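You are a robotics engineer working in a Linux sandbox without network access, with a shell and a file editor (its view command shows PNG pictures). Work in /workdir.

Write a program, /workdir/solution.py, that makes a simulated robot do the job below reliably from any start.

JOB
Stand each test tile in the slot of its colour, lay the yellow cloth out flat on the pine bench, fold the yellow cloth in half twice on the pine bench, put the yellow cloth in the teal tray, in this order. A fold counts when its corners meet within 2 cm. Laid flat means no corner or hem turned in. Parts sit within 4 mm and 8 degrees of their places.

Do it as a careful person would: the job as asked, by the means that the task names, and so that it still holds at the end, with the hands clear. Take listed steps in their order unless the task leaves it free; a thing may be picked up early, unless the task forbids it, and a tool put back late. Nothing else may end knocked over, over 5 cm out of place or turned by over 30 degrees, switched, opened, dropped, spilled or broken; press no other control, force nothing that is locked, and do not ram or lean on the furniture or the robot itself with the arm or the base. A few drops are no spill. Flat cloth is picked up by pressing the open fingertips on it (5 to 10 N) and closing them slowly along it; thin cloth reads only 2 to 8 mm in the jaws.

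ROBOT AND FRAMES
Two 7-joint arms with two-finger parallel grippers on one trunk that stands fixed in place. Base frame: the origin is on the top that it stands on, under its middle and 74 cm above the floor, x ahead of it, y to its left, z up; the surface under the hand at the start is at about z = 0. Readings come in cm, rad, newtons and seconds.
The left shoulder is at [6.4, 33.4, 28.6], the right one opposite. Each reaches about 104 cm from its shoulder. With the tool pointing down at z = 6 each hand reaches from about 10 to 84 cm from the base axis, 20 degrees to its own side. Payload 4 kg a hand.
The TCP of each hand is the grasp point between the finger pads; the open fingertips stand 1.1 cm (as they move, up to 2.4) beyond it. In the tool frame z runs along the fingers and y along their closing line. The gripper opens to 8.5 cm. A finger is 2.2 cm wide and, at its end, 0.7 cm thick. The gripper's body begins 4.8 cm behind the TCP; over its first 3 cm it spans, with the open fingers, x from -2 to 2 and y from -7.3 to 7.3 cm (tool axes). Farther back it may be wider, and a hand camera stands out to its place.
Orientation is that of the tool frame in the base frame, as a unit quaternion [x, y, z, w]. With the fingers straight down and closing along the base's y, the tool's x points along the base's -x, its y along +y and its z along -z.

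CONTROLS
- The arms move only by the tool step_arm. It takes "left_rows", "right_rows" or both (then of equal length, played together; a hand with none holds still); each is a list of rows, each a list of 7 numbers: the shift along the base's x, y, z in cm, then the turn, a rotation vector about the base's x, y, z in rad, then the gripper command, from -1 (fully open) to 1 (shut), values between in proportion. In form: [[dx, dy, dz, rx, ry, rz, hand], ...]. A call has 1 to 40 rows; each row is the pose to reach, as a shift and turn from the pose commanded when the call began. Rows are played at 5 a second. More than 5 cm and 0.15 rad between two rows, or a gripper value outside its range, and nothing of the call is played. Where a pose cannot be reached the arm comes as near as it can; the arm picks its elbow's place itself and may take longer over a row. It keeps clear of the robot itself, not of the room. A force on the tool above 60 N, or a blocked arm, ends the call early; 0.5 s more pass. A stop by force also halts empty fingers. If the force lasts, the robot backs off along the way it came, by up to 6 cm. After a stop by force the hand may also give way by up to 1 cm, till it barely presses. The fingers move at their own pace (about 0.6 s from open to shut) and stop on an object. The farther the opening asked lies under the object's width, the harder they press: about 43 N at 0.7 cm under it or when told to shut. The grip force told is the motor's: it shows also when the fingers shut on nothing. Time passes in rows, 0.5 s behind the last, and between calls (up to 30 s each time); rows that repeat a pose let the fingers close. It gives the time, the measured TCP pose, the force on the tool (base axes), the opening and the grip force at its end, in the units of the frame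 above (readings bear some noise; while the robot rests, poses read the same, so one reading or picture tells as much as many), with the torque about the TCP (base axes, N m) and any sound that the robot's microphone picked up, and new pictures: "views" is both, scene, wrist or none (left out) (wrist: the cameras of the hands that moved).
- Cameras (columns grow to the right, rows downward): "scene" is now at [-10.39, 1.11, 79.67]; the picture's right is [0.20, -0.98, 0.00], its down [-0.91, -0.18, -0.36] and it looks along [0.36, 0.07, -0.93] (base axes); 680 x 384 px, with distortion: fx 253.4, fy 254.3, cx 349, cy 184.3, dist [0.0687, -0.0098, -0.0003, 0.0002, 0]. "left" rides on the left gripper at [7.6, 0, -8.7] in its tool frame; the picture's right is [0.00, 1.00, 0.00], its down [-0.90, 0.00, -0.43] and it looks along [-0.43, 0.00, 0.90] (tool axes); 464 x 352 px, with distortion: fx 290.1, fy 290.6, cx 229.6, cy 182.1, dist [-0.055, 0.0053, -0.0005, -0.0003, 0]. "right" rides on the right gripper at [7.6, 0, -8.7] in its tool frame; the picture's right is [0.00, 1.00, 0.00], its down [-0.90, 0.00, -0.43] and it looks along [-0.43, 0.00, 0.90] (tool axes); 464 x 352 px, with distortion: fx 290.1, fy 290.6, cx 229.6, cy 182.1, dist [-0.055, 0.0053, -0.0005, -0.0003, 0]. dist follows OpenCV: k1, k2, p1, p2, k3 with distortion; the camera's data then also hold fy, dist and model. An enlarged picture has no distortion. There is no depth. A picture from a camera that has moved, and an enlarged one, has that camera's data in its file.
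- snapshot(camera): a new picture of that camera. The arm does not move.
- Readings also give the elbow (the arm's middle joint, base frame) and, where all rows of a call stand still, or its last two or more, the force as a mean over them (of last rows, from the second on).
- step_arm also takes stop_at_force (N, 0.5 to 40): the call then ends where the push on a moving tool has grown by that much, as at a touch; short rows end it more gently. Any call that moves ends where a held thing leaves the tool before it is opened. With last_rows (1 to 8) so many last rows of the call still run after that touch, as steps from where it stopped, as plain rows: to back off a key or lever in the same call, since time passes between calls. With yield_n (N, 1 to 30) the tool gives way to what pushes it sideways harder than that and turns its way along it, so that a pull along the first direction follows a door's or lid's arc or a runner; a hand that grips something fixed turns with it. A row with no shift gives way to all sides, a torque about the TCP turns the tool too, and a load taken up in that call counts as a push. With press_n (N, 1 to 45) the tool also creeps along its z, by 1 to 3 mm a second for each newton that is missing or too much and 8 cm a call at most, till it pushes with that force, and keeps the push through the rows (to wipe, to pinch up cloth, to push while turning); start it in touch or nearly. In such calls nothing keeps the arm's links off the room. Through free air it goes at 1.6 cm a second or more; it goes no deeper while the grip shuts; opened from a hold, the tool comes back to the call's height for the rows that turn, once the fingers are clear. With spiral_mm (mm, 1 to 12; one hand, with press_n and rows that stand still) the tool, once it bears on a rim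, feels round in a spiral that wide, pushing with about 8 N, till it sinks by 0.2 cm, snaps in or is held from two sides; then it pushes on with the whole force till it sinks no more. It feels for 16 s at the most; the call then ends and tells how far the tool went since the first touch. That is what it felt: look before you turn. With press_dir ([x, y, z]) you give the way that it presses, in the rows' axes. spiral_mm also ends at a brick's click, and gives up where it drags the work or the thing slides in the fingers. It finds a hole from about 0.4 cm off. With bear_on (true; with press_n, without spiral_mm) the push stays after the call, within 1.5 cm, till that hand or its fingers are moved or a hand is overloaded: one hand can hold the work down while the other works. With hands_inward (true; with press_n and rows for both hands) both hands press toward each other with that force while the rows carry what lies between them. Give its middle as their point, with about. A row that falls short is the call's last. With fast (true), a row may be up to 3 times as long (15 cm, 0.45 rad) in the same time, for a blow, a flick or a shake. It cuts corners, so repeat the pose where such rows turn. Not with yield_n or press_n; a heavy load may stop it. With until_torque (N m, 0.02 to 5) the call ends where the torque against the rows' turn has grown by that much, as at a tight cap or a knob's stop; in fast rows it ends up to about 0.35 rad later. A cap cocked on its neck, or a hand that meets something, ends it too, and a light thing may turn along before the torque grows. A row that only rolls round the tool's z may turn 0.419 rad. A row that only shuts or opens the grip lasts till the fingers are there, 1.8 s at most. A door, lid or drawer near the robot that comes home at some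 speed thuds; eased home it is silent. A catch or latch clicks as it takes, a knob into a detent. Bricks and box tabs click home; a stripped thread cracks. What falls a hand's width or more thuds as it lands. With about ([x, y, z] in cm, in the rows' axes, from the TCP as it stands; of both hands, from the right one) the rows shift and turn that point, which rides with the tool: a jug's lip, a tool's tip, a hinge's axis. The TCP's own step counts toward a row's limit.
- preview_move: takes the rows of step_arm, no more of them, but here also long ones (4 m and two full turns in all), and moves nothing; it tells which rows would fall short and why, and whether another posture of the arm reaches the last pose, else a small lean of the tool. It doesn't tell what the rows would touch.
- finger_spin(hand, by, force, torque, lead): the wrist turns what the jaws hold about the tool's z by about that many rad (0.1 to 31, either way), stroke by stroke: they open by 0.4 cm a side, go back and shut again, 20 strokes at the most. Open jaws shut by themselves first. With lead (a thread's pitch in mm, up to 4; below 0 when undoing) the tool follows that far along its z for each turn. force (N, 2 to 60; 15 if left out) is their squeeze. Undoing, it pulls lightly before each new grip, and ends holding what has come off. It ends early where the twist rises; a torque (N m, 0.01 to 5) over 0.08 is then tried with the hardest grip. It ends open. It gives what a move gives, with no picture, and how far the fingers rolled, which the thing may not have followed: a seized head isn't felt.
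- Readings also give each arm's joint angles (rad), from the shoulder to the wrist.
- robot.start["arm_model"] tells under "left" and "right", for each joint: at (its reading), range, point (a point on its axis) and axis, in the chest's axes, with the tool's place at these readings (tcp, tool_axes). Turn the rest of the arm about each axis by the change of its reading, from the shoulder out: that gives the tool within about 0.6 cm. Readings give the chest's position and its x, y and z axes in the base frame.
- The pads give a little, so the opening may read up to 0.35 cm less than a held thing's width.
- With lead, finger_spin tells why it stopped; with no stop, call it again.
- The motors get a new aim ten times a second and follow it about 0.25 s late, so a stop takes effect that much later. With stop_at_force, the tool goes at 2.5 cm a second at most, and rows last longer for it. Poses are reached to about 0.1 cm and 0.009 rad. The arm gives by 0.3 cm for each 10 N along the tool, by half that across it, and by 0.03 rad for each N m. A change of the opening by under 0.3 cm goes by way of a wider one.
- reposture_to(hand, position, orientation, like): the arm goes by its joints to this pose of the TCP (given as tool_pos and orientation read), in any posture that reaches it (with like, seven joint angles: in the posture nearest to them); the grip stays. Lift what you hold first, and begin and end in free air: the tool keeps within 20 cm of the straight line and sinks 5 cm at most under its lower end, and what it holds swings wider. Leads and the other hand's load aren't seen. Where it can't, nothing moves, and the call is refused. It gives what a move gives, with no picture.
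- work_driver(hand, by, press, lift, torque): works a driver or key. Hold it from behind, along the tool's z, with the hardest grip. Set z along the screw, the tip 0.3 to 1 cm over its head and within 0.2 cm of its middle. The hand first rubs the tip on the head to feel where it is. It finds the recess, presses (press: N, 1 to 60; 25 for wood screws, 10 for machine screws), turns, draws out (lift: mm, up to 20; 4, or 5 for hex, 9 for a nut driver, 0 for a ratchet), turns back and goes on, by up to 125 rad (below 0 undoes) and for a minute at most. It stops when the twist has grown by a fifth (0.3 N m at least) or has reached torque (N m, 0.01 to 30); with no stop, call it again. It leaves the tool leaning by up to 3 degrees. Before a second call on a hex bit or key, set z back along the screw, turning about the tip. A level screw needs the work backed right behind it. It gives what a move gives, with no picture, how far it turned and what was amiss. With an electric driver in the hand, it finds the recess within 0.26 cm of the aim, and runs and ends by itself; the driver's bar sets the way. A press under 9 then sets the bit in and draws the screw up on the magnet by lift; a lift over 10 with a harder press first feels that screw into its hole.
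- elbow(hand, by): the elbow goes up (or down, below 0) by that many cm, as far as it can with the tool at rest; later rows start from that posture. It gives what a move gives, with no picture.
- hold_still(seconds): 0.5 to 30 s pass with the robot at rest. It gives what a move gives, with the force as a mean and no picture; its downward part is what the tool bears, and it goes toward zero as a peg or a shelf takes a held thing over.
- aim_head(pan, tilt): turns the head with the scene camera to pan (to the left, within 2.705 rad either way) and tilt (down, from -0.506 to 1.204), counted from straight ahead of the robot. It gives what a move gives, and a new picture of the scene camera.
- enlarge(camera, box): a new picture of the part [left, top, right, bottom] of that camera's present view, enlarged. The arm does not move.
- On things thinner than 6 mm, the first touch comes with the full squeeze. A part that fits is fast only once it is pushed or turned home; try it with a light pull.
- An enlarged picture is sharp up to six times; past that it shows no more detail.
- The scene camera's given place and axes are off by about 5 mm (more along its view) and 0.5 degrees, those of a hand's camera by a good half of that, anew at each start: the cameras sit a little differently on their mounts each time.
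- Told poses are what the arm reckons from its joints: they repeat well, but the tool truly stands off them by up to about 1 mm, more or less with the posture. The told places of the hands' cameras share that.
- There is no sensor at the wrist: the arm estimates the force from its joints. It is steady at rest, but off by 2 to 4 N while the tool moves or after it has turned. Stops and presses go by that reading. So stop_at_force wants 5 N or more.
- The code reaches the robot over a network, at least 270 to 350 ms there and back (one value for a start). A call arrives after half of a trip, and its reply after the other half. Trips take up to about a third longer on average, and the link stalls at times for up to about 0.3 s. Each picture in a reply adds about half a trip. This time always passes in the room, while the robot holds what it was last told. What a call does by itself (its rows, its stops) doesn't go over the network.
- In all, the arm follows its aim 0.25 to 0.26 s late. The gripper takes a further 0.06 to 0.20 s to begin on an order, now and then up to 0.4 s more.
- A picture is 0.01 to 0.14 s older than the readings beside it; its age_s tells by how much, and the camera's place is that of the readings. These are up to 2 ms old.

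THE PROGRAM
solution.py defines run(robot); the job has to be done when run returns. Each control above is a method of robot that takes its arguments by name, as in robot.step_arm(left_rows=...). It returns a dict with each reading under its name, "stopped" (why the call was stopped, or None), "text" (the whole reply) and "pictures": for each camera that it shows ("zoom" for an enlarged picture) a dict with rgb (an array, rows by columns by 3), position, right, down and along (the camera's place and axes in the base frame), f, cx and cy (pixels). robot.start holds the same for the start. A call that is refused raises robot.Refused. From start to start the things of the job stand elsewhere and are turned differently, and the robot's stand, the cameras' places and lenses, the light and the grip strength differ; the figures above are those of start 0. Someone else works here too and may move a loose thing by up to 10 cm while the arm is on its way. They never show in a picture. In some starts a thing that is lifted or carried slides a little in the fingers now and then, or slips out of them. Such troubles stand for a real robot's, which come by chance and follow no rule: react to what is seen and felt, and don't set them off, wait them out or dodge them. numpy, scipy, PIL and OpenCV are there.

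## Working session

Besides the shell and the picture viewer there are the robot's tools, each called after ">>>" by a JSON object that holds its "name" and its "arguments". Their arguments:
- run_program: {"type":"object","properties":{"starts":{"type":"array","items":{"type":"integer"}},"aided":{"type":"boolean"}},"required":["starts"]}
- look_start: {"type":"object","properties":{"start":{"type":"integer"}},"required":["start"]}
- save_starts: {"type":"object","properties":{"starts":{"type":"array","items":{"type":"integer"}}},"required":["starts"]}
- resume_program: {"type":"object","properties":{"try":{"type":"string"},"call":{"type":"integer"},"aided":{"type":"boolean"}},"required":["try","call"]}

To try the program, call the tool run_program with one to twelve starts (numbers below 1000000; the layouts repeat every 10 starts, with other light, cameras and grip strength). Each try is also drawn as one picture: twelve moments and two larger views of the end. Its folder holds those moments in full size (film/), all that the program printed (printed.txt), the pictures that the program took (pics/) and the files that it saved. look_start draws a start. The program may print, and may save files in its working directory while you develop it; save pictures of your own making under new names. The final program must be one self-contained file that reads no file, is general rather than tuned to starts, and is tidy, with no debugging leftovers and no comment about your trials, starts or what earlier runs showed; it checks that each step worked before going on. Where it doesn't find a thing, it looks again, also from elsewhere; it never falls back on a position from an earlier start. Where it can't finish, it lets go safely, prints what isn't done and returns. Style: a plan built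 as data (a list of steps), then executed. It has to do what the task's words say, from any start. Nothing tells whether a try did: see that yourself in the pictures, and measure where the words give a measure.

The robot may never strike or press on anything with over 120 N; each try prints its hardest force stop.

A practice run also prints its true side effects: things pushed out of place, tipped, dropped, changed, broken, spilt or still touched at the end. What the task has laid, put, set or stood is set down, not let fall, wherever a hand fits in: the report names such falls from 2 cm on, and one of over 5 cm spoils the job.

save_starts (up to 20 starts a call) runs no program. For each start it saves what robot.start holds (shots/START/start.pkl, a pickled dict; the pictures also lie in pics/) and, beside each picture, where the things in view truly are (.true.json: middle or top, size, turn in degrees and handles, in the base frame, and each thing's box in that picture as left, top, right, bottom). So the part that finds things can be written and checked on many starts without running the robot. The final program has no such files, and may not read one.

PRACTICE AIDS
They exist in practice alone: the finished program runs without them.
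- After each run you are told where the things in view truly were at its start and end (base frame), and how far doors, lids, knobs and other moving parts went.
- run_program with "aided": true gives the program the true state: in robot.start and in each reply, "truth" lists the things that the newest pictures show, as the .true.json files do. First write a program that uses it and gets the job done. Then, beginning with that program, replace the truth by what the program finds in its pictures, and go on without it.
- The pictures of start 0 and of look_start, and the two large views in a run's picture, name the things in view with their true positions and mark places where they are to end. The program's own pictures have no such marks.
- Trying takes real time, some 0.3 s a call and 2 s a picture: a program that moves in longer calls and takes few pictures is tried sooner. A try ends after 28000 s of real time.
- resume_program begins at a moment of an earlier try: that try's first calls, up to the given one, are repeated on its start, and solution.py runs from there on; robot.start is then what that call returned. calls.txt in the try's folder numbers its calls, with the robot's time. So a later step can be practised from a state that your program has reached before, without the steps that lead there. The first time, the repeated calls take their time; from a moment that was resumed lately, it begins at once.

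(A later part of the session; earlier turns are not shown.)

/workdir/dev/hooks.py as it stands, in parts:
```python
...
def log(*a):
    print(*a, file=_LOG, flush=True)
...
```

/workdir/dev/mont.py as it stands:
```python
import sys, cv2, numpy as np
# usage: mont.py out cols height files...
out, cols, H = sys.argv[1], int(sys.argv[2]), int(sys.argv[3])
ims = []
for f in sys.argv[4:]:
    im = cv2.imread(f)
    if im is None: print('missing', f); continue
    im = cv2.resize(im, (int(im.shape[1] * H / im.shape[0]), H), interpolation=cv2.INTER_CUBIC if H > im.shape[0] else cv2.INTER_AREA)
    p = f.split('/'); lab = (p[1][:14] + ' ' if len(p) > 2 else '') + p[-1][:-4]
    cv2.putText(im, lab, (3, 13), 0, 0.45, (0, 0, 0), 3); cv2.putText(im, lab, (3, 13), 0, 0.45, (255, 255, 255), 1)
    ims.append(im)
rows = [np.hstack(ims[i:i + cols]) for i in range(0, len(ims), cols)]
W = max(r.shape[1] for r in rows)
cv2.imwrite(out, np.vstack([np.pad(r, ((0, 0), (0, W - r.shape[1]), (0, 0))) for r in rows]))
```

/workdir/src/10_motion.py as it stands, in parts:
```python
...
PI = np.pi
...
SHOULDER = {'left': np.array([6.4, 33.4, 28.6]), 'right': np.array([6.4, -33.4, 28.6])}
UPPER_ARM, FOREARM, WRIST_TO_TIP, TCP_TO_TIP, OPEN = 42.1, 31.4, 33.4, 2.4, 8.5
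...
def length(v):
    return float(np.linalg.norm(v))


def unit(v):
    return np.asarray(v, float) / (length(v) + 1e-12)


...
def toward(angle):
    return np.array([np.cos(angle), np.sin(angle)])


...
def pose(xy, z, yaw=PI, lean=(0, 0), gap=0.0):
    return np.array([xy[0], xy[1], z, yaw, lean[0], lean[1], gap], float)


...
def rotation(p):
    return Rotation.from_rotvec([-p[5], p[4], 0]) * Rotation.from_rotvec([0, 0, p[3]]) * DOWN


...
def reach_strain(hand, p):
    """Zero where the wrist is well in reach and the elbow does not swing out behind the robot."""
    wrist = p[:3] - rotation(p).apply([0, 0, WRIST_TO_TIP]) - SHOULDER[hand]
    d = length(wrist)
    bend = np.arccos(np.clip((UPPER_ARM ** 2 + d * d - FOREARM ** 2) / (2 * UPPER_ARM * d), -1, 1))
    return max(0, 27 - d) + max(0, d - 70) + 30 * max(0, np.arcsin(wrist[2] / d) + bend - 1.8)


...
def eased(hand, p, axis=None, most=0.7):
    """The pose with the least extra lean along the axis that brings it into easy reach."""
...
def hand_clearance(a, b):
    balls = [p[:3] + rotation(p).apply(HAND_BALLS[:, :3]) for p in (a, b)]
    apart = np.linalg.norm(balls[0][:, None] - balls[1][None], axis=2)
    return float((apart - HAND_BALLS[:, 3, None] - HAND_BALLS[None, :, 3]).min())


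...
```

View /workdir/tmp/m.png

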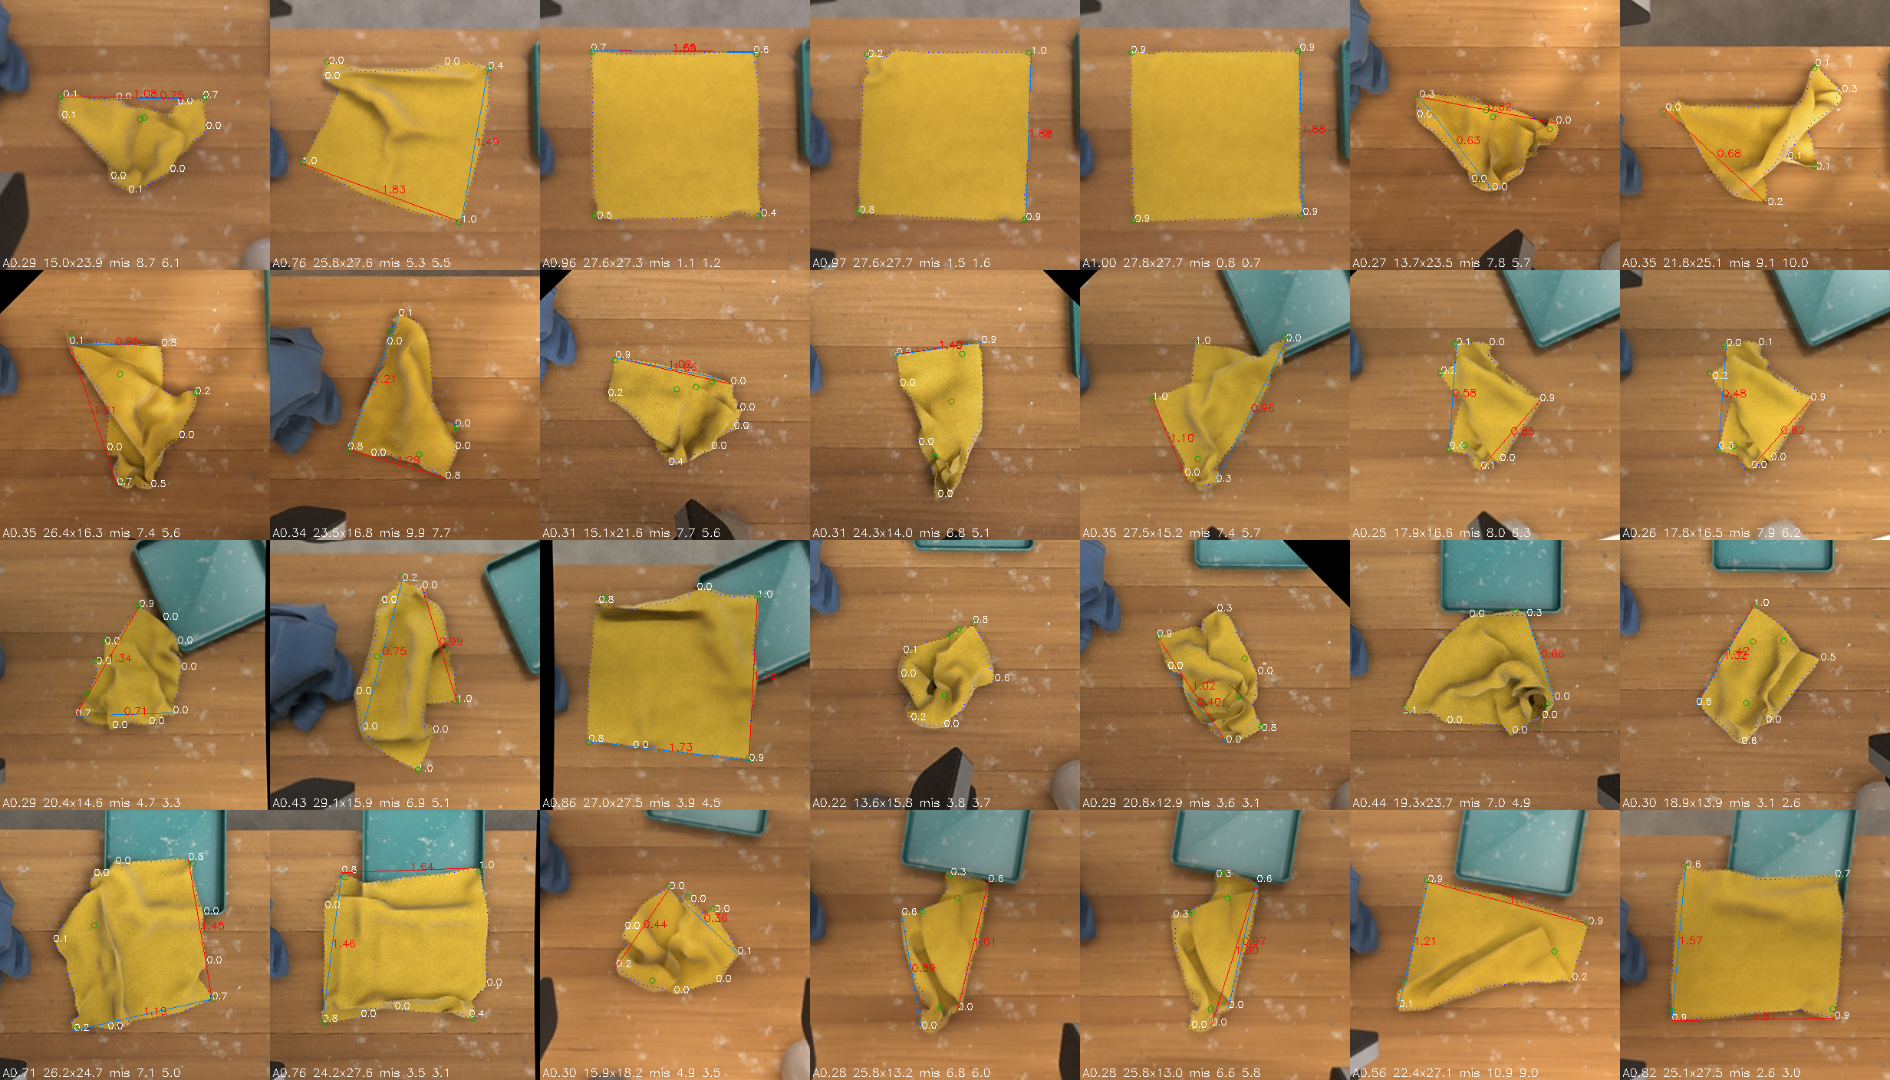

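```bash
cd /workdir
ls runs/016_start7/pics | tail -12; cat runs/016_start7/pics/$(ls runs/016_start7/pics | grep json | tail -1) | head -c 700; tail -22 runs/016_start7/log.txt | cut -c1-250; cat dev/t1.py; cat dev/mock.py | head -80
```

```text
173_left.json
173_left.png
173_right.json
173_right.png
174_left.json
174_left.png
174_right.json
174_right.png
175_left.json
175_left.png
175_right.json
175_right.png
{"position": [59.9, -6.46, 28.15], "right": [0.0122, -0.9999, 0.0012], "down": [-0.9031, -0.0105, 0.4293], "along": [-0.4293, -0.0063, -0.9031], "f": 290.1, "cx": 229.6, "cy": 182.1, "fy": 290.6, "dist": [-0.055, 0.0053, -0.0005, -0.0003, 0], "model": "radial", "age_s": 0.042}      TEXT ['left hand out of reach, approached as far as the arm can: row 1 (row 1: the arm would meet the other arm; short by 1.3 cm and 0.0 rad)', "left joints allow a turn about the tool's z of: [3.142, -2.967]", "right joints allow a turn about 
#136 422.5 find/look l[28.2, -6.7, 15.7, 3.2, 0.0, 0.0] g4.00 F-1 r[52.3, -6.6, 17.0, 3.2, -0.0, 0.0] g8.48 F-1 [[54.2, -21.0, 0.1], [27.0, -21.4, 0.4], [26.8, -21.0, 0.3], [54.1, -20.7, 0.1]] 
      TEXT ['left hand out of reach, approached as far as the arm can: row 1 (row 1: the arm would meet the other arm; short by 1.3 cm and 0.0 rad)', "left joints allow a turn about the tool's z of: [3.142, -2.967]", "right joints allow a turn about 
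#137 423.9 find/look l[28.2, -6.7, 15.7, 3.2, 0.0, 0.0] g4.00 F-1 r[52.3, -6.6, 17.0, 3.2, -0.0, 0.0] g8.48 F-1 [[54.2, -21.0, 0.1], [27.0, -21.4, 0.4], [26.8, -21.0, 0.3], [54.1, -20.7, 0.1]] 
      TEXT ['left hand out of reach, approached as far as the arm can: row 1 (row 1: the arm would meet the other arm; short by 1.3 cm and 0.0 rad)', "left joints allow a turn about the tool's z of: [3.142, -2.967]", "right joints allow a turn about 
#138 425.2 find/look l[28.2, -6.7, 15.7, 3.2, 0.0, 0.0] g4.00 F-1 r[52.3, -6.6, 17.0, 3.2, -0.0, 0.0] g8.48 F-1 [[54.2, -21.0, 0.1], [27.0, -21.4, 0.4], [26.8, -21.0, 0.3], [54.1, -20.7, 0.1]] 
      TEXT ['left hand out of reach, approached as far as the arm can: row 1 (row 1: the arm would meet the other arm; short by 1.3 cm and 0.0 rad)', "left joints allow a turn about the tool's z of: [3.142, -2.967]", "right joints allow a turn about 
#139 426.6 find/look l[28.2, -6.7, 15.7, 3.2, 0.0, 0.0] g4.00 F-1 r[52.3, -6.6, 17.0, 3.2, -0.0, 0.0] g8.48 F-1 [[54.2, -21.0, 0.1], [27.0, -21.4, 0.4], [26.8, -21.0, 0.3], [54.1, -20.7, 0.1]] 
      TEXT ['left hand out of reach, approached as far as the arm can: row 1 (row 1: the arm would meet the other arm; short by 1.3 cm and 0.0 rad)', "left joints allow a turn about the tool's z of: [3.142, -2.967]", "right joints allow a turn about 
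#140 428.0 find/look l[28.2, -6.7, 15.7, 3.2, 0.0, 0.0] g4.00 F-1 r[52.3, -6.6, 17.0, 3.2, -0.0, 0.0] g8.48 F-1 [[54.2, -21.0, 0.1], [27.0, -21.4, 0.4], [26.8, -21.0, 0.3], [54.1, -20.7, 0.1]] 
      TEXT ['left hand out of reach, approached as far as the arm can: row 1 (row 1: the arm would meet the other arm; short by 1.3 cm and 0.0 rad)', "left joints allow a turn about the tool's z of: [3.142, -2.967]", "right joints allow a turn about 
Traceback (most recent call last):
  File "solution.py", line 1183, in run
    cloth = fold_once(job, cloth, first_crease, [SIDE, SIDE], [SIDE, SIDE / 2]); print('fold1', cloth_text())
  File "solution.py", line 1069, in fold_once
    cloth = job.find('cloth')
  File "solution.py", line 1123, in _found
    p = _find(self, thing, yaws); r = p.rectangle()
  File "solution.py", line 668, in find
    raise Trouble(f'the {thing} is not to be seen')
<run_path>.Trouble: the cloth is not to be seen

import glob, json
src = ''.join(open(f).read() for f in sorted(glob.glob('/workdir/src/[123]*.py'))) + open('/workdir/dev/draw.py').read()
exec(src)
def loadpic(path):
    p = json.load(open(path[:-4] + '.json')); p['rgb'] = cv2.imread(path)[..., ::-1].copy(); p['position'] = np.array(p['position']); p['gap'] = 8.5; return p
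if __name__ == '__main__':
    fs = [sorted(glob.glob(d + '/pics/*right.png'))[-1] for d in sorted(glob.glob('runs/006_*'))] + ['runs/007_start7/pics/029_left.png', 'runs/008_start7/pics/031_left.png', 'runs/012_start7/pics/047_left.png', 'runs/013_start7/pics/060_left.png']
    ims = []
    for f in fs:
        p = loadpic(f); c = Patch(p, 'yellow', (30, -12), 0.2); ims.append(draw_patch(p, c))
    cv2.imwrite('tmp/m.png', np.vstack([np.hstack(ims[i:i + 4]) for i in range(0, 12, 4)]))
"""crude kinematic stand-in for the robot: catches typos, row limits, reach"""
import sys, os, pickle, json, numpy as np, cv2, inspect
from scipy.spatial.transform import Rotation as R
os.makedirs('/workdir/tmp/mock', exist_ok=True); os.chdir('/workdir/tmp/mock')
S = {}; exec(compile(open('/workdir/solution.py').read(), 'solution.py', 'exec'), S)
class Robot:
    class Refused(Exception): pass
    def __init__(s, n):
        s.start = pickle.load(open(f'/workdir/shots/{n}/start.pkl', 'rb')); s.t = 0
        T = {}
        for c in ('scene', 'right'): T.update({t['name']: t for t in json.load(open(f'/workdir/shots/{n}/pics/000_{c}.true.json'))['things']})
        s.p = {h: np.array(s.start[h + '_tool_pos'], float) for h in S['HANDS']}; s.R = {h: R.from_quat(s.start[h + '_orientation']) for h in s.p}; s.g = {h: 8.5 for h in s.p}
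        s.rest = S['Rest'](T['curing rest']['centre'][:2], np.radians(T['curing rest']['yaw'] - 90), ('blue', 'cream', 'red', 'green'))
        ax = S['toward'](s.rest.angle); s.tiles = {c: S['Tile'](s.rest.middle - 13.3 * S['across'](ax) + ax * 5.6 * (i - 1.5), s.rest.angle + np.pi / 2, 6.9) for i, c in enumerate(['cream', 'green', 'blue', 'red'])}
        s.dy = T['yellow cloth']['centre'][1] + 14; s.tray = np.array([46.8, -17.4 + s.dy]); s.held = None
        s.cloth = np.array([[36, -14], [28, -8], [17, -6], [13, -9], [15, -17], [20, -20], [31, -19]]) + [0, s.dy]; s.stage = 0; s.worst = 0
    def pic(s, h):
        p = dict(s.start['pictures'][h]); 
        if h == 'scene': return p
        p['position'] = s.p[h] + s.R[h].apply([7.6, 0, -8.7]); p['right'], p['down'], p['along'] = s.R[h].apply([[0, 1, 0], [-0.9032, 0, -0.4292], [-0.4292, 0, 0.9032]])
        v, u = np.indices((352, 464)); xy = S['on_plane'](p, np.dstack([u, v]), 0.2); im = np.zeros((352, 464, 3), np.uint8); im[:] = (130, 90, 55)
        def flat(poly, z, col):
            xy = S['on_plane'](p, np.dstack([u, v]), z); m = np.zeros((2000, 2000), np.uint8); cv2.fillPoly(m, [np.int32((np.array(poly) + [20, 120]) * 10)], 1)
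            i = np.clip(np.int32((xy + [20, 120]) * 10), 0, 1999); im[m[i[..., 1], i[..., 0]] > 0] = col
        sq = np.array([(1, 1), (1, -1), (-1, -1), (-1, 1)])
        flat(np.array([40, 19 + s.dy]) + sq * [10, 13], 1, (55, 65, 85)); flat(s.tray + sq * 9.5, 2.5, (70, 110, 105)); flat(s.cloth, 0.2, (170, 135, 45))
        C = dict(green=(70, 110, 55), red=(140, 50, 45), cream=(200, 180, 150), blue=(65, 100, 135)); ax = S['toward'](s.rest.angle)
        for c in C:
            for side in (1, -1):
                q = s.rest.mark(c, side) + (sq * [1.15, 0.62]) @ np.array([ax, S['across'](ax)]); cv2.fillPoly(im, [np.int32(S['project'](p, np.c_[q, [3.7] * 4]) * 16)], C[c], shift=4)
        for c, t in s.tiles.items():
            if s.held != c: cv2.fillPoly(im, [np.int32(t.silhouette(p) * 16)], C[c], shift=4)
        p['rgb'] = im; return p
    def reply(s, cams):
        r = dict(t=round(s.t, 1), stopped=None, text='', pictures={c: s.pic(c) for c in cams})
        for h in s.p: r.update({h + '_tool_pos': s.p[h].tolist(), h + '_orientation': s.R[h].as_quat().tolist(), h + '_finger_gap': max(s.g[h], 1.55 if s.held in s.tiles and h == 'right' else 0.25), h + '_wrist_force': [0, 0, 0]})
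        return r
    def snapshot(s, camera): return s.reply([camera])
    def step_arm(s, left_rows=None, right_rows=None, views='none', **k):
        rows = {h: np.array(r) for h, r in (('left', left_rows), ('right', right_rows)) if r is not None}; json.dumps([left_rows, right_rows, k])
        assert len({len(r) for r in rows.values()}) == 1
        stack = [f.function for f in inspect.stack()]
        for h, r in rows.items():
            assert 1 <= len(r) <= 40
            z = np.vstack([np.zeros(7), r]); step = np.linalg.norm(np.diff(z[:, :3], axis=0), axis=1).max(); turn = (R.from_rotvec(z[1:, 3:6]) * R.from_rotvec(z[:-1, 3:6]).inv()).magnitude().max()
            assert step <= 5 and turn <= 0.15, (step, turn)
            for row in r:
                q = s.p[h] + row[:3]; w = q - (R.from_rotvec(row[3:6]) * s.R[h]).apply([0, 0, 31]) - S['SHOULDER'][h]; d = np.linalg.norm(w)
                if not 25.5 < d < 72: print('REACH', h, round(d, 1), q.round(0), stack[2:6]); break
            s.p[h] = s.p[h] + r[-1, :3]; s.R[h] = R.from_rotvec(r[-1, 3:6]) * s.R[h]; g = (1 - r[-1, 6]) * 4.25
            if h == 'right':
                tip = s.p[h] + s.R[h].apply([0, 0, 2.4])
                if g < 0.1 and s.held is None:
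                    s.held = next((c for c, t in s.tiles.items() if np.linalg.norm(t.middle - tip[:2]) < 1), 'tray' if 'slide_tray' in stack else None); s.at = tip
                elif g > 2 and s.held:
                    if s.held == 'tray':
                        if np.linalg.norm(s.cloth.mean(0) - s.tray) < 5: s.cloth = s.cloth + (tip - s.at)[:2]
                        s.tray = s.tray + (tip - s.at)[:2]
                    else: s.tiles[s.held].middle = tip[:2]
                    s.held = None
            s.g[h] = g
        if 'release' in stack or ('let_go' in stack and any('stow' in f for f in stack)):
            c = np.array([40.5, -13 + s.dy]); sq = np.array([(1, 1), (1, -1), (-1, -1), (-1, 1)]); s.stage += 1
            s.cloth = {1: c + np.array([[-15, 0], [-5, 8], [8, 11], [14, -9], [-3, -7]]), 2: c + np.array([[-13.8, 13.8], [-13.8, -13.8], [13, -13.8], [13, 5], [5, 13]]), 3: c + sq * 13.8, 4: c + sq * [13.8, 6.9], 5: c + sq * 6.9}.get(s.stage, s.tray + sq * 6.9)
        s.t += 0.2 * len(r) + 0.9
        return s.reply([c for c in rows] if views != 'none' else [])
r = Robot(int(sys.argv[1])); S['run'](r); print('done', r.t, r.tray)
```

```bash
cd /workdir; ls runs/016_start7/film runs/016_start7/*.png | head -30; grep -E "^#12[3-9]|^#13[01]" runs/016_start7/log.txt | sed 's/\[\[.*\]\]//' | cut -c1-170; python3 - <<'E'
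import pickle
s=pickle.load(open('shots/0/start.pkl','rb'))
print(s['arm_model']['right']); print([k for k in s])
E
```

```text
runs/016_start7/c01.png
runs/016_start7/c02.png
runs/016_start7/c03.png
runs/016_start7/c04.png
runs/016_start7/c05.png
runs/016_start7/c06.png
runs/016_start7/film.png

runs/016_start7/film:
00_0s.png
01_22s.png
02_59s.png
03_77s.png
04_113s.png
05_141s.png
06_178s.png
07_210s.png
08_253s.png
09_301s.png
10_377s.png
11_428s.png
#123 390.3 fold_once/pinch l[28.7, -13.8, 0.0, 3.2, 0.0, 0.0] g4.44 F-1 r[52.9, -13.6, 0.3, 3.2, -0.0, -0.0] g4.52 F1  
#124 399.3 fold_once/pinch l[28.8, -13.9, 0.1, 3.2, 0.0, 0.0] g0.24 F7 r[53.0, -13.5, 0.2, 3.2, -0.0, -0.0] g0.24 F7  
#125 401.1 fold_once/pinch l[28.7, -13.8, 1.7, 3.2, 0.0, 0.0] g0.24 F-0 r[52.9, -13.6, 1.7, 3.2, -0.0, 0.0] g0.24 F-2  
#126 404.5 lay_by_crease/carry l[28.5, -23.8, 15.1, 3.2, 0.0, 0.0] g0.24 F-2 r[52.6, -23.7, 15.1, 3.2, -0.0, 0.0] g0.24 F-1  
#127 408.6 lay_by_crease/carry l[28.3, -9.3, 0.6, 3.2, 0.0, 0.0] g0.24 F0 r[52.4, -9.0, 0.5, 3.2, -0.0, 0.0] g0.24 F0  
#128 411.0 lay_by_crease/release l[28.2, -6.7, 5.6, 3.2, 0.0, 0.0] g4.48 F-1 r[52.3, -6.6, 5.5, 3.2, -0.0, 0.0] g4.48 F-1  
#129 412.4 find/look l[28.2, -6.8, 14.9, 3.2, 0.0, 0.0] g4.48 F-0 r[52.4, -6.6, 16.6, 3.2, -0.0, 0.0] g4.48 F-0  
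#130 414.2 find/look l[28.2, -6.7, 15.5, 3.2, 0.0, 0.0] g4.00 F-1 r[52.4, -6.6, 17.0, 3.2, -0.0, 0.0] g8.48 F-1  
#131 415.6 find/look l[28.2, -6.8, 15.7, 3.2, 0.0, 0.0] g4.00 F-1 r[52.4, -6.6, 17.0, 3.2, -0.0, 0.0] g8.48 F-1  
{'at': [-0.9053, 0.10332, 0.39619, 1.72927, -0.04171, 1.31458, -1.82963], 'range': [[-3.05433, 3.05433], [-2.19911, 2.19911], [-3.05433, 3.05433], [0.03491, 2.53073], [-3.05433, 3.05433], [-2.04204, 2.04204], [-3.05433, 3.05433]], 'point': [[6.0, -33.0, -12.83], [5.58, -33.33, 0.0], [6.41, -35.43, 20.93], [8.37, -36.97, 41.83], [14.19, -56.29, 36.58], [16.85, -66.19, 33.92], [16.89, -66.23, 17.18]], 'axis': [[0.0, 0.0, 1.0], [0.7866, 0.6174, 0.0], [-0.0636, 0.0811, -0.9947], [0.9627, 0.2677, -0.0398], [-0.2497, 0.9353, 0.2508], [0.9662, 0.2578, 0.0006], [-0.0013, 0.0024, 1.0]], 'slides': [False, False, False, False, False, False, False], 'tcp': [16.91, -66.26, 2.97], 'tool_axes': [[-1.0, -0.0019, -0.0013], [-0.0018, 1.0, -0.0024], [0.0013, -0.0024, -1.0]]}
['stopped', 'text', 't', 'left_tool_pos', 'left_orientation', 'left_wrist_force', 'left_ft_torque', 'left_finger_gap', 'left_grasp_force', 'left_joint angles', 'left_elbow', 'right_tool_pos', 'right_orientation', 'right_wrist_force', 'right_ft_torque', 'right_finger_gap', 'right_grasp_force', 'right_joint angles', 'right_elbow', 'chest position', 'chest axes', 'head pan, tilt', 'pictures', 'arm_model']
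```

```bash
cd /workdir; python3 dev/mont.py tmp/m.png 2 520 runs/016_start7/film/11_428s.png runs/016_start4/film/11_*.png; python3 -c "
import pickle
s=pickle.load(open('shots/0/start.pkl','rb'))
print(s['arm_model']['left']['point'], s['arm_model']['left']['range'])"
```

```text
[[6.0, 33.0, -12.83], [6.38, 33.38, 0.0], [14.78, 25.98, 17.82], [22.34, 17.63, 35.61], [37.82, 3.81, 37.63], [45.88, -2.98, 38.67], [45.87, -2.99, 21.92]] [[-3.05433, 3.05433], [-2.19911, 2.19911], [-3.05433, 3.05433], [0.03491, 2.53073], [-3.05433, 3.05433], [-2.04204, 2.04204], [-3.05433, 3.05433]]
```

View /workdir/tmp/m.png

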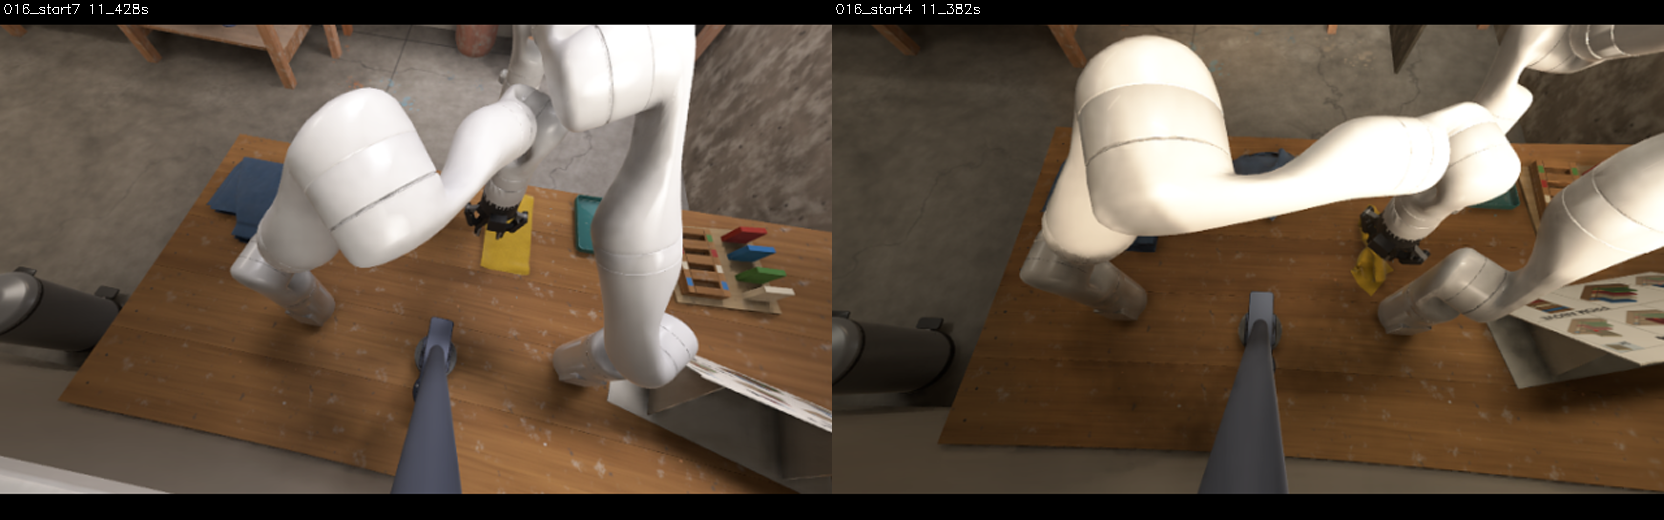

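```bash
cd /workdir; cat > dev/t4.py <<'E'
import re,glob
exec(open('src/10_motion.py').read())
def skeleton(hand,p):
    s=SHOULDER[hand]; R=rotation(p); w=p[:3]-R.apply([0,0,WRIST_TO_TIP]); d=length(w-s); u=unit(w-s)
    a=np.clip((UPPER_ARM**2+d*d-FOREARM**2)/(2*d),0,UPPER_ARM); up=unit(np.array([0,0,1.])-u*u[2])
    e=s+a*u+np.sqrt(UPPER_ARM**2-a*a)*up
    t=np.linspace(0,1,12)[:,None]
    return {'upper':s+(e-s)*t,'fore':e+(w-e)*t,'hand':w+(p[:3]-R.apply([0,0,10])-w)*t}
rows=[]
for f in sorted(glob.glob('runs/016_*/log.txt')):
    L=open(f).read().split('\n'); cur={}
    for i,l in enumerate(L):
        if not l.startswith('#'): continue
        for h,p in re.findall(r' ([lr])\[(.*?)\]',l): cur[{'l':'left','r':'right'}[h]]=np.r_[eval(p),0]
        if len(cur)<2: continue
        bad='other arm' in l or 'other arm' in L[i+1] and 'TEXT' in L[i+1]
        a,b=skeleton('left',cur['left']),skeleton('right',cur['right'])
        d,k=min((np.linalg.norm(a[x][:,None]-b[y][None],axis=2).min(),x+'-'+y) for x in a for y in b)
        rows.append((round(d,1),bad,k,round(hand_clearance(cur['left'],cur['right']),1),f[9:-8],l.split()[0],cur['left'][:4].tolist(),cur['right'][:4].tolist()))
rows.sort()
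seen=set()
for r in rows:
    key=(r[4],r[1],r[2],round(r[0]))
    if (r[1] or r[0]<15.5) and key not in seen: seen.add(key); print(*r)
E
python3 dev/t4.py
```

```text
4.6 True fore-upper 10.6 start8 #82 [29.7, -32.5, 17.5, 3.2] [50.6, -37.1, 18.8, 3.2]
8.2 True hand-hand -2.5 start1 #115 [32.1, -13.4, 19.5, 3.4] [34.3, -24.1, 27.8, 2.9]
8.5 True fore-hand -2.2 start1 #113 [32.0, -13.0, 19.5, 3.5] [34.4, -24.0, 27.7, 2.9]
10.2 False fore-upper 4.3 start4 #94 [16.0, -24.1, 1.8, 2.5] [33.8, -30.1, 1.8, 2.3]
10.7 False fore-upper 4.3 start4 #95 [16.0, -24.1, 10.1, 2.5] [33.8, -30.1, 10.1, 2.3]
11.5 False fore-fore 0.4 start0 #88 [31.5, -4.3, 7.7, 4.4] [25.9, -17.7, 8.1, 4.7]
11.8 False hand-fore 0.9 start11 #102 [35.8, -13.6, 0.1, 4.4] [30.3, -30.7, 0.3, 4.5]
11.9 False fore-fore 0.9 start11 #100 [35.7, -13.4, 8.2, 4.4] [30.3, -30.6, 8.3, 4.5]
11.9 False hand-hand -1.3 start8 #52 [25.9, -22.2, 14.3, 3.1] [36.1, -27.7, 17.4, 2.8]
12.0 False fore-upper 9.5 start7 #126 [28.5, -23.8, 15.1, 3.2] [52.6, -23.7, 15.1, 3.2]
12.0 False fore-upper 15.6 start11 #89 [20.0, -28.4, 8.5, 2.4] [42.5, -49.6, 21.9, 3.9]
12.2 False fore-upper 24.4 start1 #97 [19.9, -28.8, 7.3, 2.4] [42.4, -61.2, 21.9, 4.1]
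12.4 False fore-fore -0.4 start2 #95 [37.8, -10.7, 7.5, 2.6] [23.6, -10.7, 8.3, 3.2]
12.4 False fore-upper 25.2 start8 #42 [20.1, -28.7, 8.3, 2.4] [42.5, -62.6, 21.9, 4.1]
12.6 True fore-fore 1.0 start1 #99 [33.2, -16.2, 16.6, 4.6] [30.0, -32.1, 17.8, 4.3]
12.7 False fore-fore -0.3 start2 #96 [37.8, -10.6, 0.1, 2.7] [23.5, -10.7, 0.8, 3.2]
12.9 False hand-fore 2.0 start3 #139 [30.1, -1.9, 0.1, 1.4] [27.8, -24.4, 0.4, 1.6]
13.0 True hand-upper 1.6 start4 #99 [15.5, -24.0, 17.5, 2.4] [23.3, -30.6, 17.0, 2.6]
13.1 False fore-fore 2.1 start3 #99 [32.4, -2.5, 7.6, 4.4] [27.8, -14.7, 8.2, 1.5]
13.1 False hand-hand -0.2 start8 #60 [29.8, -24.7, 3.9, 1.5] [31.2, -33.6, 4.0, 1.6]
13.7 False fore-fore 0.7 start8 #75 [50.0, -18.9, 0.1, 3.9] [35.7, -22.9, 0.1, 3.2]
13.9 False hand-hand 1.3 start8 #56 [22.4, -29.2, 0.4, 2.0] [29.8, -35.4, 0.5, 2.6]
13.9 True hand-hand 0.2 start8 #59 [49.5, -24.1, 28.4, 1.5] [50.9, -34.0, 28.9, 1.5]
14.0 False hand-hand 4.8 start3 #102 [32.3, -2.5, 1.8, 4.4] [27.7, -14.7, 2.3, 1.5]
14.0 True fore-hand -1.5 start1 #101 [32.9, -17.2, 12.8, 4.6] [30.0, -30.9, 26.3, 4.6]
14.1 True fore-fore 2.9 start6 #107 [26.2, -11.8, 17.2, 2.9] [42.4, -18.1, 17.0, 3.1]
14.4 False hand-hand -0.2 start2 #99 [50.2, -5.9, 28.1, 4.7] [50.6, -20.3, 29.0, 4.8]
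14.6 False hand-hand 6.4 start3 #101 [32.5, -2.7, 0.2, 4.4] [27.9, -14.6, 0.6, 1.5]
14.7 False fore-fore 0.4 start0 #92 [31.1, -6.3, 28.7, 4.7] [29.8, -20.9, 28.6, 4.8]
14.7 True fore-fore 4.7 start10 #94 [27.5, -12.1, 15.0, 2.9] [45.9, -19.8, 16.3, 2.8]
14.8 False fore-fore 0.6 start9 #112 [46.9, -2.9, 0.2, 0.9] [35.6, -12.5, 0.2, 1.3]
14.8 False fore-fore 0.8 start11 #93 [48.5, -21.2, 0.1, 4.0] [41.8, -34.4, 0.1, 4.5]
14.8 False fore-fore 0.8 start5 #109 [23.0, -5.9, 7.9, 2.6] [36.2, -13.6, 8.1, 2.6]
14.8 False fore-upper 25.3 start11 #80 [22.5, -28.6, 3.5, 2.4] [42.5, -61.2, 21.9, 4.1]
14.8 False fore-upper 26.5 start8 #41 [22.5, -28.6, 3.4, 2.4] [42.5, -62.6, 21.9, 4.1]
14.9 False fore-upper 25.8 start1 #96 [22.4, -28.8, 2.3, 2.4] [42.4, -61.2, 21.9, 4.1]
15.1 False hand-fore 0.8 start5 #110 [23.1, -5.8, 0.2, 2.6] [36.2, -13.6, 0.5, 2.6]
15.4 True fore-fore 9.7 start7 #133 [28.2, -6.7, 15.7, 3.2] [52.3, -6.6, 17.0, 3.2]
15.5 True hand-fore 9.8 start7 #132 [28.2, -6.7, 15.7, 3.2] [52.4, -6.6, 17.0, 3.2]
15.8 True fore-fore 9.8 start7 #129 [28.2, -6.8, 14.9, 3.2] [52.4, -6.6, 16.6, 3.2]
15.8 True hand-fore 8.7 start3 #117 [32.0, -14.0, 17.4, 3.3] [51.3, -22.8, 19.1, 2.6]
16.4 True fore-fore 1.4 start2 #116 [32.1, -1.6, 17.3, 2.8] [53.7, -7.1, 17.0, 5.9]
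16.6 True fore-fore 1.4 start2 #114 [32.1, -1.6, 17.4, 2.9] [54.0, -7.2, 16.9, 6.0]
16.6 True fore-fore 4.8 start10 #95 [29.1, -11.4, 16.0, 2.8] [46.2, -20.3, 17.3, 2.7]
16.8 True fore-fore 4.4 start9 #91 [18.0, -6.7, 17.4, 2.3] [34.1, -15.1, 17.0, 2.3]
17.7 True fore-fore 8.4 start3 #123 [34.5, -13.7, 19.4, 2.6] [53.6, -26.5, 20.6, 2.4]
```

```bash
cd /workdir
cat > dev/t5.py <<'E'
exec(open('src/10_motion.py').read())
def skeleton(hand,p):
    s=SHOULDER[hand]; R=rotation(p); w=p[:3]-R.apply([0,0,WRIST_TO_TIP]); d=length(w-s); u=unit(w-s)
    a=np.clip((UPPER_ARM**2+d*d-FOREARM**2)/(2*d),0,UPPER_ARM); up=unit(np.array([0,0,1.])-u*u[2])
    e=s+a*u+np.sqrt(UPPER_ARM**2-a*a)*up
    t=np.linspace(0,1,12)[:,None]
    return np.vstack([s+(e-s)*t,e+(w-e)*t]),w+(p[:3]-R.apply([0,0,10])-w)*t
def clear(a,b):
    (A,ha),(B,hb)=skeleton('left',a),skeleton('right',b)
    D=lambda x,y: np.linalg.norm(x[:,None]-y[None],axis=2).min()
    return min(D(A,B),D(A,hb),D(ha,B))
for name,c in (('A',(40,-13)),('B',(40,-28)),('B2',(38,-24))):
    print(name); c=np.array(c,float)
    for deg in range(-30,211,15):
        u=toward(np.radians(deg)); out=[]
        for z in (0,16):
            a=eased('left',pose(c+12*u,z),u,0.3); b=eased('right',pose(c-12*u,z),u,0.3)
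            out.append('z%d %4.1f s%.0f/%.0f'%(z,clear(a,b),reach_strain('left',a),reach_strain('right',b)))
        for ll,lr in ((0.35,0),(0,0.35)):
            a=pose(c+4.8*u,0,PI,u*ll); b=pose(c-4.8*u,0,PI,-u*lr)
            out.append('f2 %4.1f s%.0f/%.0f'%(clear(a,b),reach_strain('left',a),reach_strain('right',b)))
        print('  %4d'%deg,' | '.join(out))
E
python3 dev/t5.py
```

```text
A
   -30 z0 10.5 s0/0 | z16  7.8 s0/0 | f2  6.9 s2/0 | f2 11.3 s0/0
   -15 z0 14.8 s0/0 | z16 12.5 s0/0 | f2 11.2 s1/0 | f2 14.5 s0/0
     0 z0 18.6 s0/0 | z16 17.3 s0/0 | f2 15.0 s0/0 | f2 17.0 s0/0
    15 z0 21.5 s0/0 | z16 20.7 s0/0 | f2 17.9 s0/0 | f2 18.9 s0/3
    30 z0 23.3 s0/0 | z16 23.0 s0/0 | f2 19.9 s0/0 | f2 20.4 s0/4
    45 z0 24.0 s0/0 | z16 24.0 s0/0 | f2 20.5 s0/0 | f2 20.5 s0/3
    60 z0 24.0 s0/0 | z16 24.0 s0/0 | f2 20.5 s0/0 | f2 20.5 s0/1
    75 z0 24.0 s0/0 | z16 24.0 s0/0 | f2 20.5 s0/0 | f2 20.5 s0/0
    90 z0 24.0 s0/0 | z16 24.0 s0/0 | f2 20.5 s0/0 | f2 20.5 s0/0
   105 z0 24.0 s0/0 | z16 24.0 s0/0 | f2 20.5 s0/0 | f2 20.5 s0/0
   120 z0 23.8 s0/0 | z16 23.4 s0/0 | f2 20.5 s0/0 | f2 20.5 s0/0
   135 z0 23.2 s0/0 | z16 22.0 s0/0 | f2 20.5 s0/0 | f2 19.7 s0/0
   150 z0 22.3 s0/0 | z16 19.8 s0/0 | f2 20.5 s0/0 | f2 18.5 s0/0
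   165 z0 21.0 s0/0 | z16 17.1 s0/0 | f2 20.3 s0/0 | f2 17.0 s0/0
   180 z0 18.7 s0/0 | z16 14.3 s0/0 | f2 19.5 s0/0 | f2 15.4 s0/0
   195 z0 15.5 s0/0 | z16 12.0 s0/0 | f2 16.4 s0/0 | f2 13.8 s0/0
   210 z0 13.4 s0/0 | z16 10.4 s0/0 | f2 14.3 s0/0 | f2 11.9 s0/0
B
   -30 z0  6.4 s2/0 | z16  7.2 s4/0 | f2  9.1 s14/0 | f2 10.4 s4/3
   -15 z0  6.5 s2/0 | z16 10.1 s4/0 | f2 13.1 s12/0 | f2 14.2 s4/6
     0 z0  8.0 s1/0 | z16 12.3 s4/0 | f2 16.3 s9/0 | f2 16.6 s3/9
    15 z0  8.8 s1/0 | z16 13.7 s3/0 | f2 19.0 s6/0 | f2 18.9 s1/9
    30 z0  9.2 s0/0 | z16 14.1 s3/0 | f2 20.5 s2/0 | f2 20.5 s0/7
    45 z0 20.7 s0/0 | z16 32.8 s0/0 | f2 20.5 s0/0 | f2 20.5 s0/4
    60 z0 24.0 s0/0 | z16 24.0 s0/0 | f2 20.5 s0/0 | f2 20.5 s0/0
    75 z0 24.0 s0/0 | z16 24.0 s0/0 | f2 20.5 s0/0 | f2 20.5 s0/0
    90 z0 24.0 s0/0 | z16 23.7 s0/0 | f2 20.5 s0/0 | f2 20.5 s0/0
   105 z0 23.7 s0/0 | z16 22.7 s0/0 | f2 20.5 s0/0 | f2 20.3 s0/0
   120 z0 23.1 s0/0 | z16 21.0 s0/0 | f2 20.5 s0/0 | f2 19.6 s0/0
   135 z0 21.9 s0/0 | z16 18.8 s0/0 | f2 20.5 s0/0 | f2 18.6 s0/0
   150 z0 18.4 s0/0 | z16 16.5 s0/0 | f2 19.0 s0/0 | f2 17.4 s0/0
   165 z0 15.3 s0/0 | z16 13.2 s0/0 | f2 15.4 s0/0 | f2 16.4 s0/0
   180 z0 12.8 s0/0 | z16 10.6 s0/0 | f2 12.6 s0/0 | f2 15.1 s0/0
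   195 z0 11.5 s0/0 | z16  2.0 s1/0 | f2 11.2 s0/0 | f2 14.1 s0/0
   210 z0 12.4 s0/0 | z16  9.2 s3/0 | f2 11.9 s2/0 | f2 13.9 s0/0
B2
   -30 z0  7.5 s0/0 | z16  7.2 s0/0 | f2  9.1 s10/0 | f2 10.3 s0/2
   -15 z0  8.8 s0/0 | z16 10.1 s0/0 | f2 12.8 s8/0 | f2 13.4 s0/6
     0 z0 10.6 s0/0 | z16 12.3 s0/0 | f2 16.2 s5/0 | f2 15.5 s0/9
    15 z0 16.2 s0/0 | z16 16.5 s0/0 | f2 18.9 s1/0 | f2 17.5 s0/10
    30 z0 17.2 s0/0 | z16 23.7 s0/0 | f2 20.5 s0/0 | f2 19.8 s0/9
    45 z0 19.0 s0/0 | z16 24.0 s0/0 | f2 20.5 s0/0 | f2 20.5 s0/7
    60 z0 20.7 s0/0 | z16 24.0 s0/0 | f2 20.5 s0/0 | f2 20.5 s0/3
    75 z0 24.0 s0/0 | z16 24.0 s0/0 | f2 20.5 s0/0 | f2 20.5 s0/0
    90 z0 24.0 s0/0 | z16 24.0 s0/0 | f2 20.5 s0/0 | f2 20.5 s0/0
   105 z0 23.9 s0/0 | z16 23.3 s0/0 | f2 20.5 s0/0 | f2 20.5 s0/0
   120 z0 23.5 s0/0 | z16 21.9 s0/0 | f2 20.5 s0/0 | f2 20.1 s0/0
   135 z0 22.9 s0/0 | z16 20.0 s0/0 | f2 20.5 s0/0 | f2 19.2 s0/0
   150 z0 19.6 s0/0 | z16 17.7 s0/0 | f2 20.4 s0/0 | f2 18.2 s0/0
   165 z0 16.3 s0/0 | z16 14.5 s0/0 | f2 16.5 s0/0 | f2 17.2 s0/0
   180 z0 13.5 s0/0 | z16 11.3 s0/0 | f2 13.2 s0/0 | f2 15.5 s0/0
   195 z0 11.7 s0/0 | z16  9.7 s0/0 | f2 11.3 s0/0 | f2 14.0 s0/0
   210 z0 11.1 s0/0 | z16 11.5 s0/0 | f2 10.8 s0/0 | f2 13.2 s0/0
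```

```bash
cd /workdir
python3 - <<'E'
import re,glob
rows=[]
for f in sorted(glob.glob('runs/016_*/log.txt')):
    L=[l for l in open(f) if l.startswith('#')]
    for i,l in enumerate(L[:-3]):
        if '/hover' in l and all('/pinch' in L[i+k] for k in (1,2,3)):
            P=[{h:(eval(p),float(g),float(F)) for h,p,g,F in re.findall(r' ([lr])\[(.*?)\] g(\S+) F(\S+)',L[i+k])} for k in (0,1,2,3)]
            t=[float(L[i+k].split()[1]) for k in (1,2)]
            for h in P[1]:
                rows.append((P[3][h][1],f[14:-8],h,'bias',P[0][h][2],P[1][h][2],'F',P[2][h][2],'z',P[1][h][0][2],P[2][h][0][2],'lean',P[1][h][0][4:6],'dt',round(t[1]-t[0],1)))
rows.sort()
for r in rows[:22]: print(*r)
import numpy as np
print(len(rows), np.histogram([r[5] for r in rows],bins=np.arange(-6,10,2)), np.percentile([r[-1] for r in rows],[10,50,90]))
E
```

```text
0.0 0 l bias -1.0 -0.0 F 7.0 z 0.5 0.1 lean (-0.0, -0.0) dt 4.0
0.0 0 l bias 0.0 2.0 F 7.0 z 0.1 0.1 lean (-0.0, -0.0) dt 8.4
0.0 0 r bias 0.0 0.0 F 7.0 z 0.3 0.3 lean (0.0, 0.0) dt 8.6
0.0 10 r bias 2.0 1.0 F 7.0 z 0.6 0.2 lean (0.0, 0.0) dt 13.1
0.0 2 l bias 0.0 2.0 F 6.0 z 0.6 0.1 lean (0.0, 0.0) dt 3.8
0.0 4 l bias 1.0 0.0 F 7.0 z 0.6 0.2 lean (-0.0, -0.0) dt 8.5
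0.08 9 l bias 0.0 1.0 F 6.0 z 0.3 0.2 lean (-0.0, -0.0) dt 4.3
0.13 10 r bias -1.0 -0.0 F 6.0 z 0.6 0.3 lean (0.0, -0.0) dt 8.1
0.13 9 r bias 0.0 1.0 F 8.0 z 0.2 0.2 lean (0.0, 0.0) dt 4.1
0.14 11 l bias -1.0 -2.0 F 6.0 z 0.1 0.1 lean (0.0, 0.0) dt 8.7
0.14 11 r bias -0.0 0.0 F 7.0 z 0.6 0.1 lean (0.0, -0.0) dt 8.7
0.14 11 r bias 1.0 2.0 F 7.0 z 0.8 0.3 lean (0.0, 0.2) dt 3.4
0.15 2 r bias 1.0 2.0 F 6.0 z 0.7 0.2 lean (-0.0, -0.0) dt 3.8
0.15 2 r bias 4.0 5.0 F 3.0 z 0.8 0.3 lean (-0.0, -0.0) dt 13.4
0.16 7 l bias -2.0 -3.0 F 6.0 z 0.1 0.1 lean (-0.0, -0.0) dt 8.4
0.16 7 l bias -2.0 -2.0 F 8.0 z 0.2 0.1 lean (-0.0, -0.0) dt 4.0
0.16 7 l bias -1.0 -1.0 F 7.0 z 0.2 0.1 lean (0.0, 0.0) dt 4.5
0.16 7 r bias 1.0 -1.0 F 6.0 z 0.6 0.2 lean (-0.0, -0.0) dt 4.1
0.16 7 r bias 1.0 1.0 F 8.0 z 0.3 0.2 lean (0.0, 0.0) dt 4.5
0.17 0 l bias 0.0 2.0 F 7.0 z 0.6 0.2 lean (-0.0, -0.0) dt 4.2
0.17 0 r bias -1.0 0.0 F 7.0 z 0.3 0.2 lean (0.0, -0.0) dt 4.1
0.17 0 r bias 1.0 1.0 F 7.0 z 0.8 0.3 lean (0.0, 0.2) dt 4.0
104 (array([ 0,  2, 18, 54, 20,  5,  4]), array([-6, -4, -2,  0,  2,  4,  6,  8])) [3.8 4.7 8.9]
```

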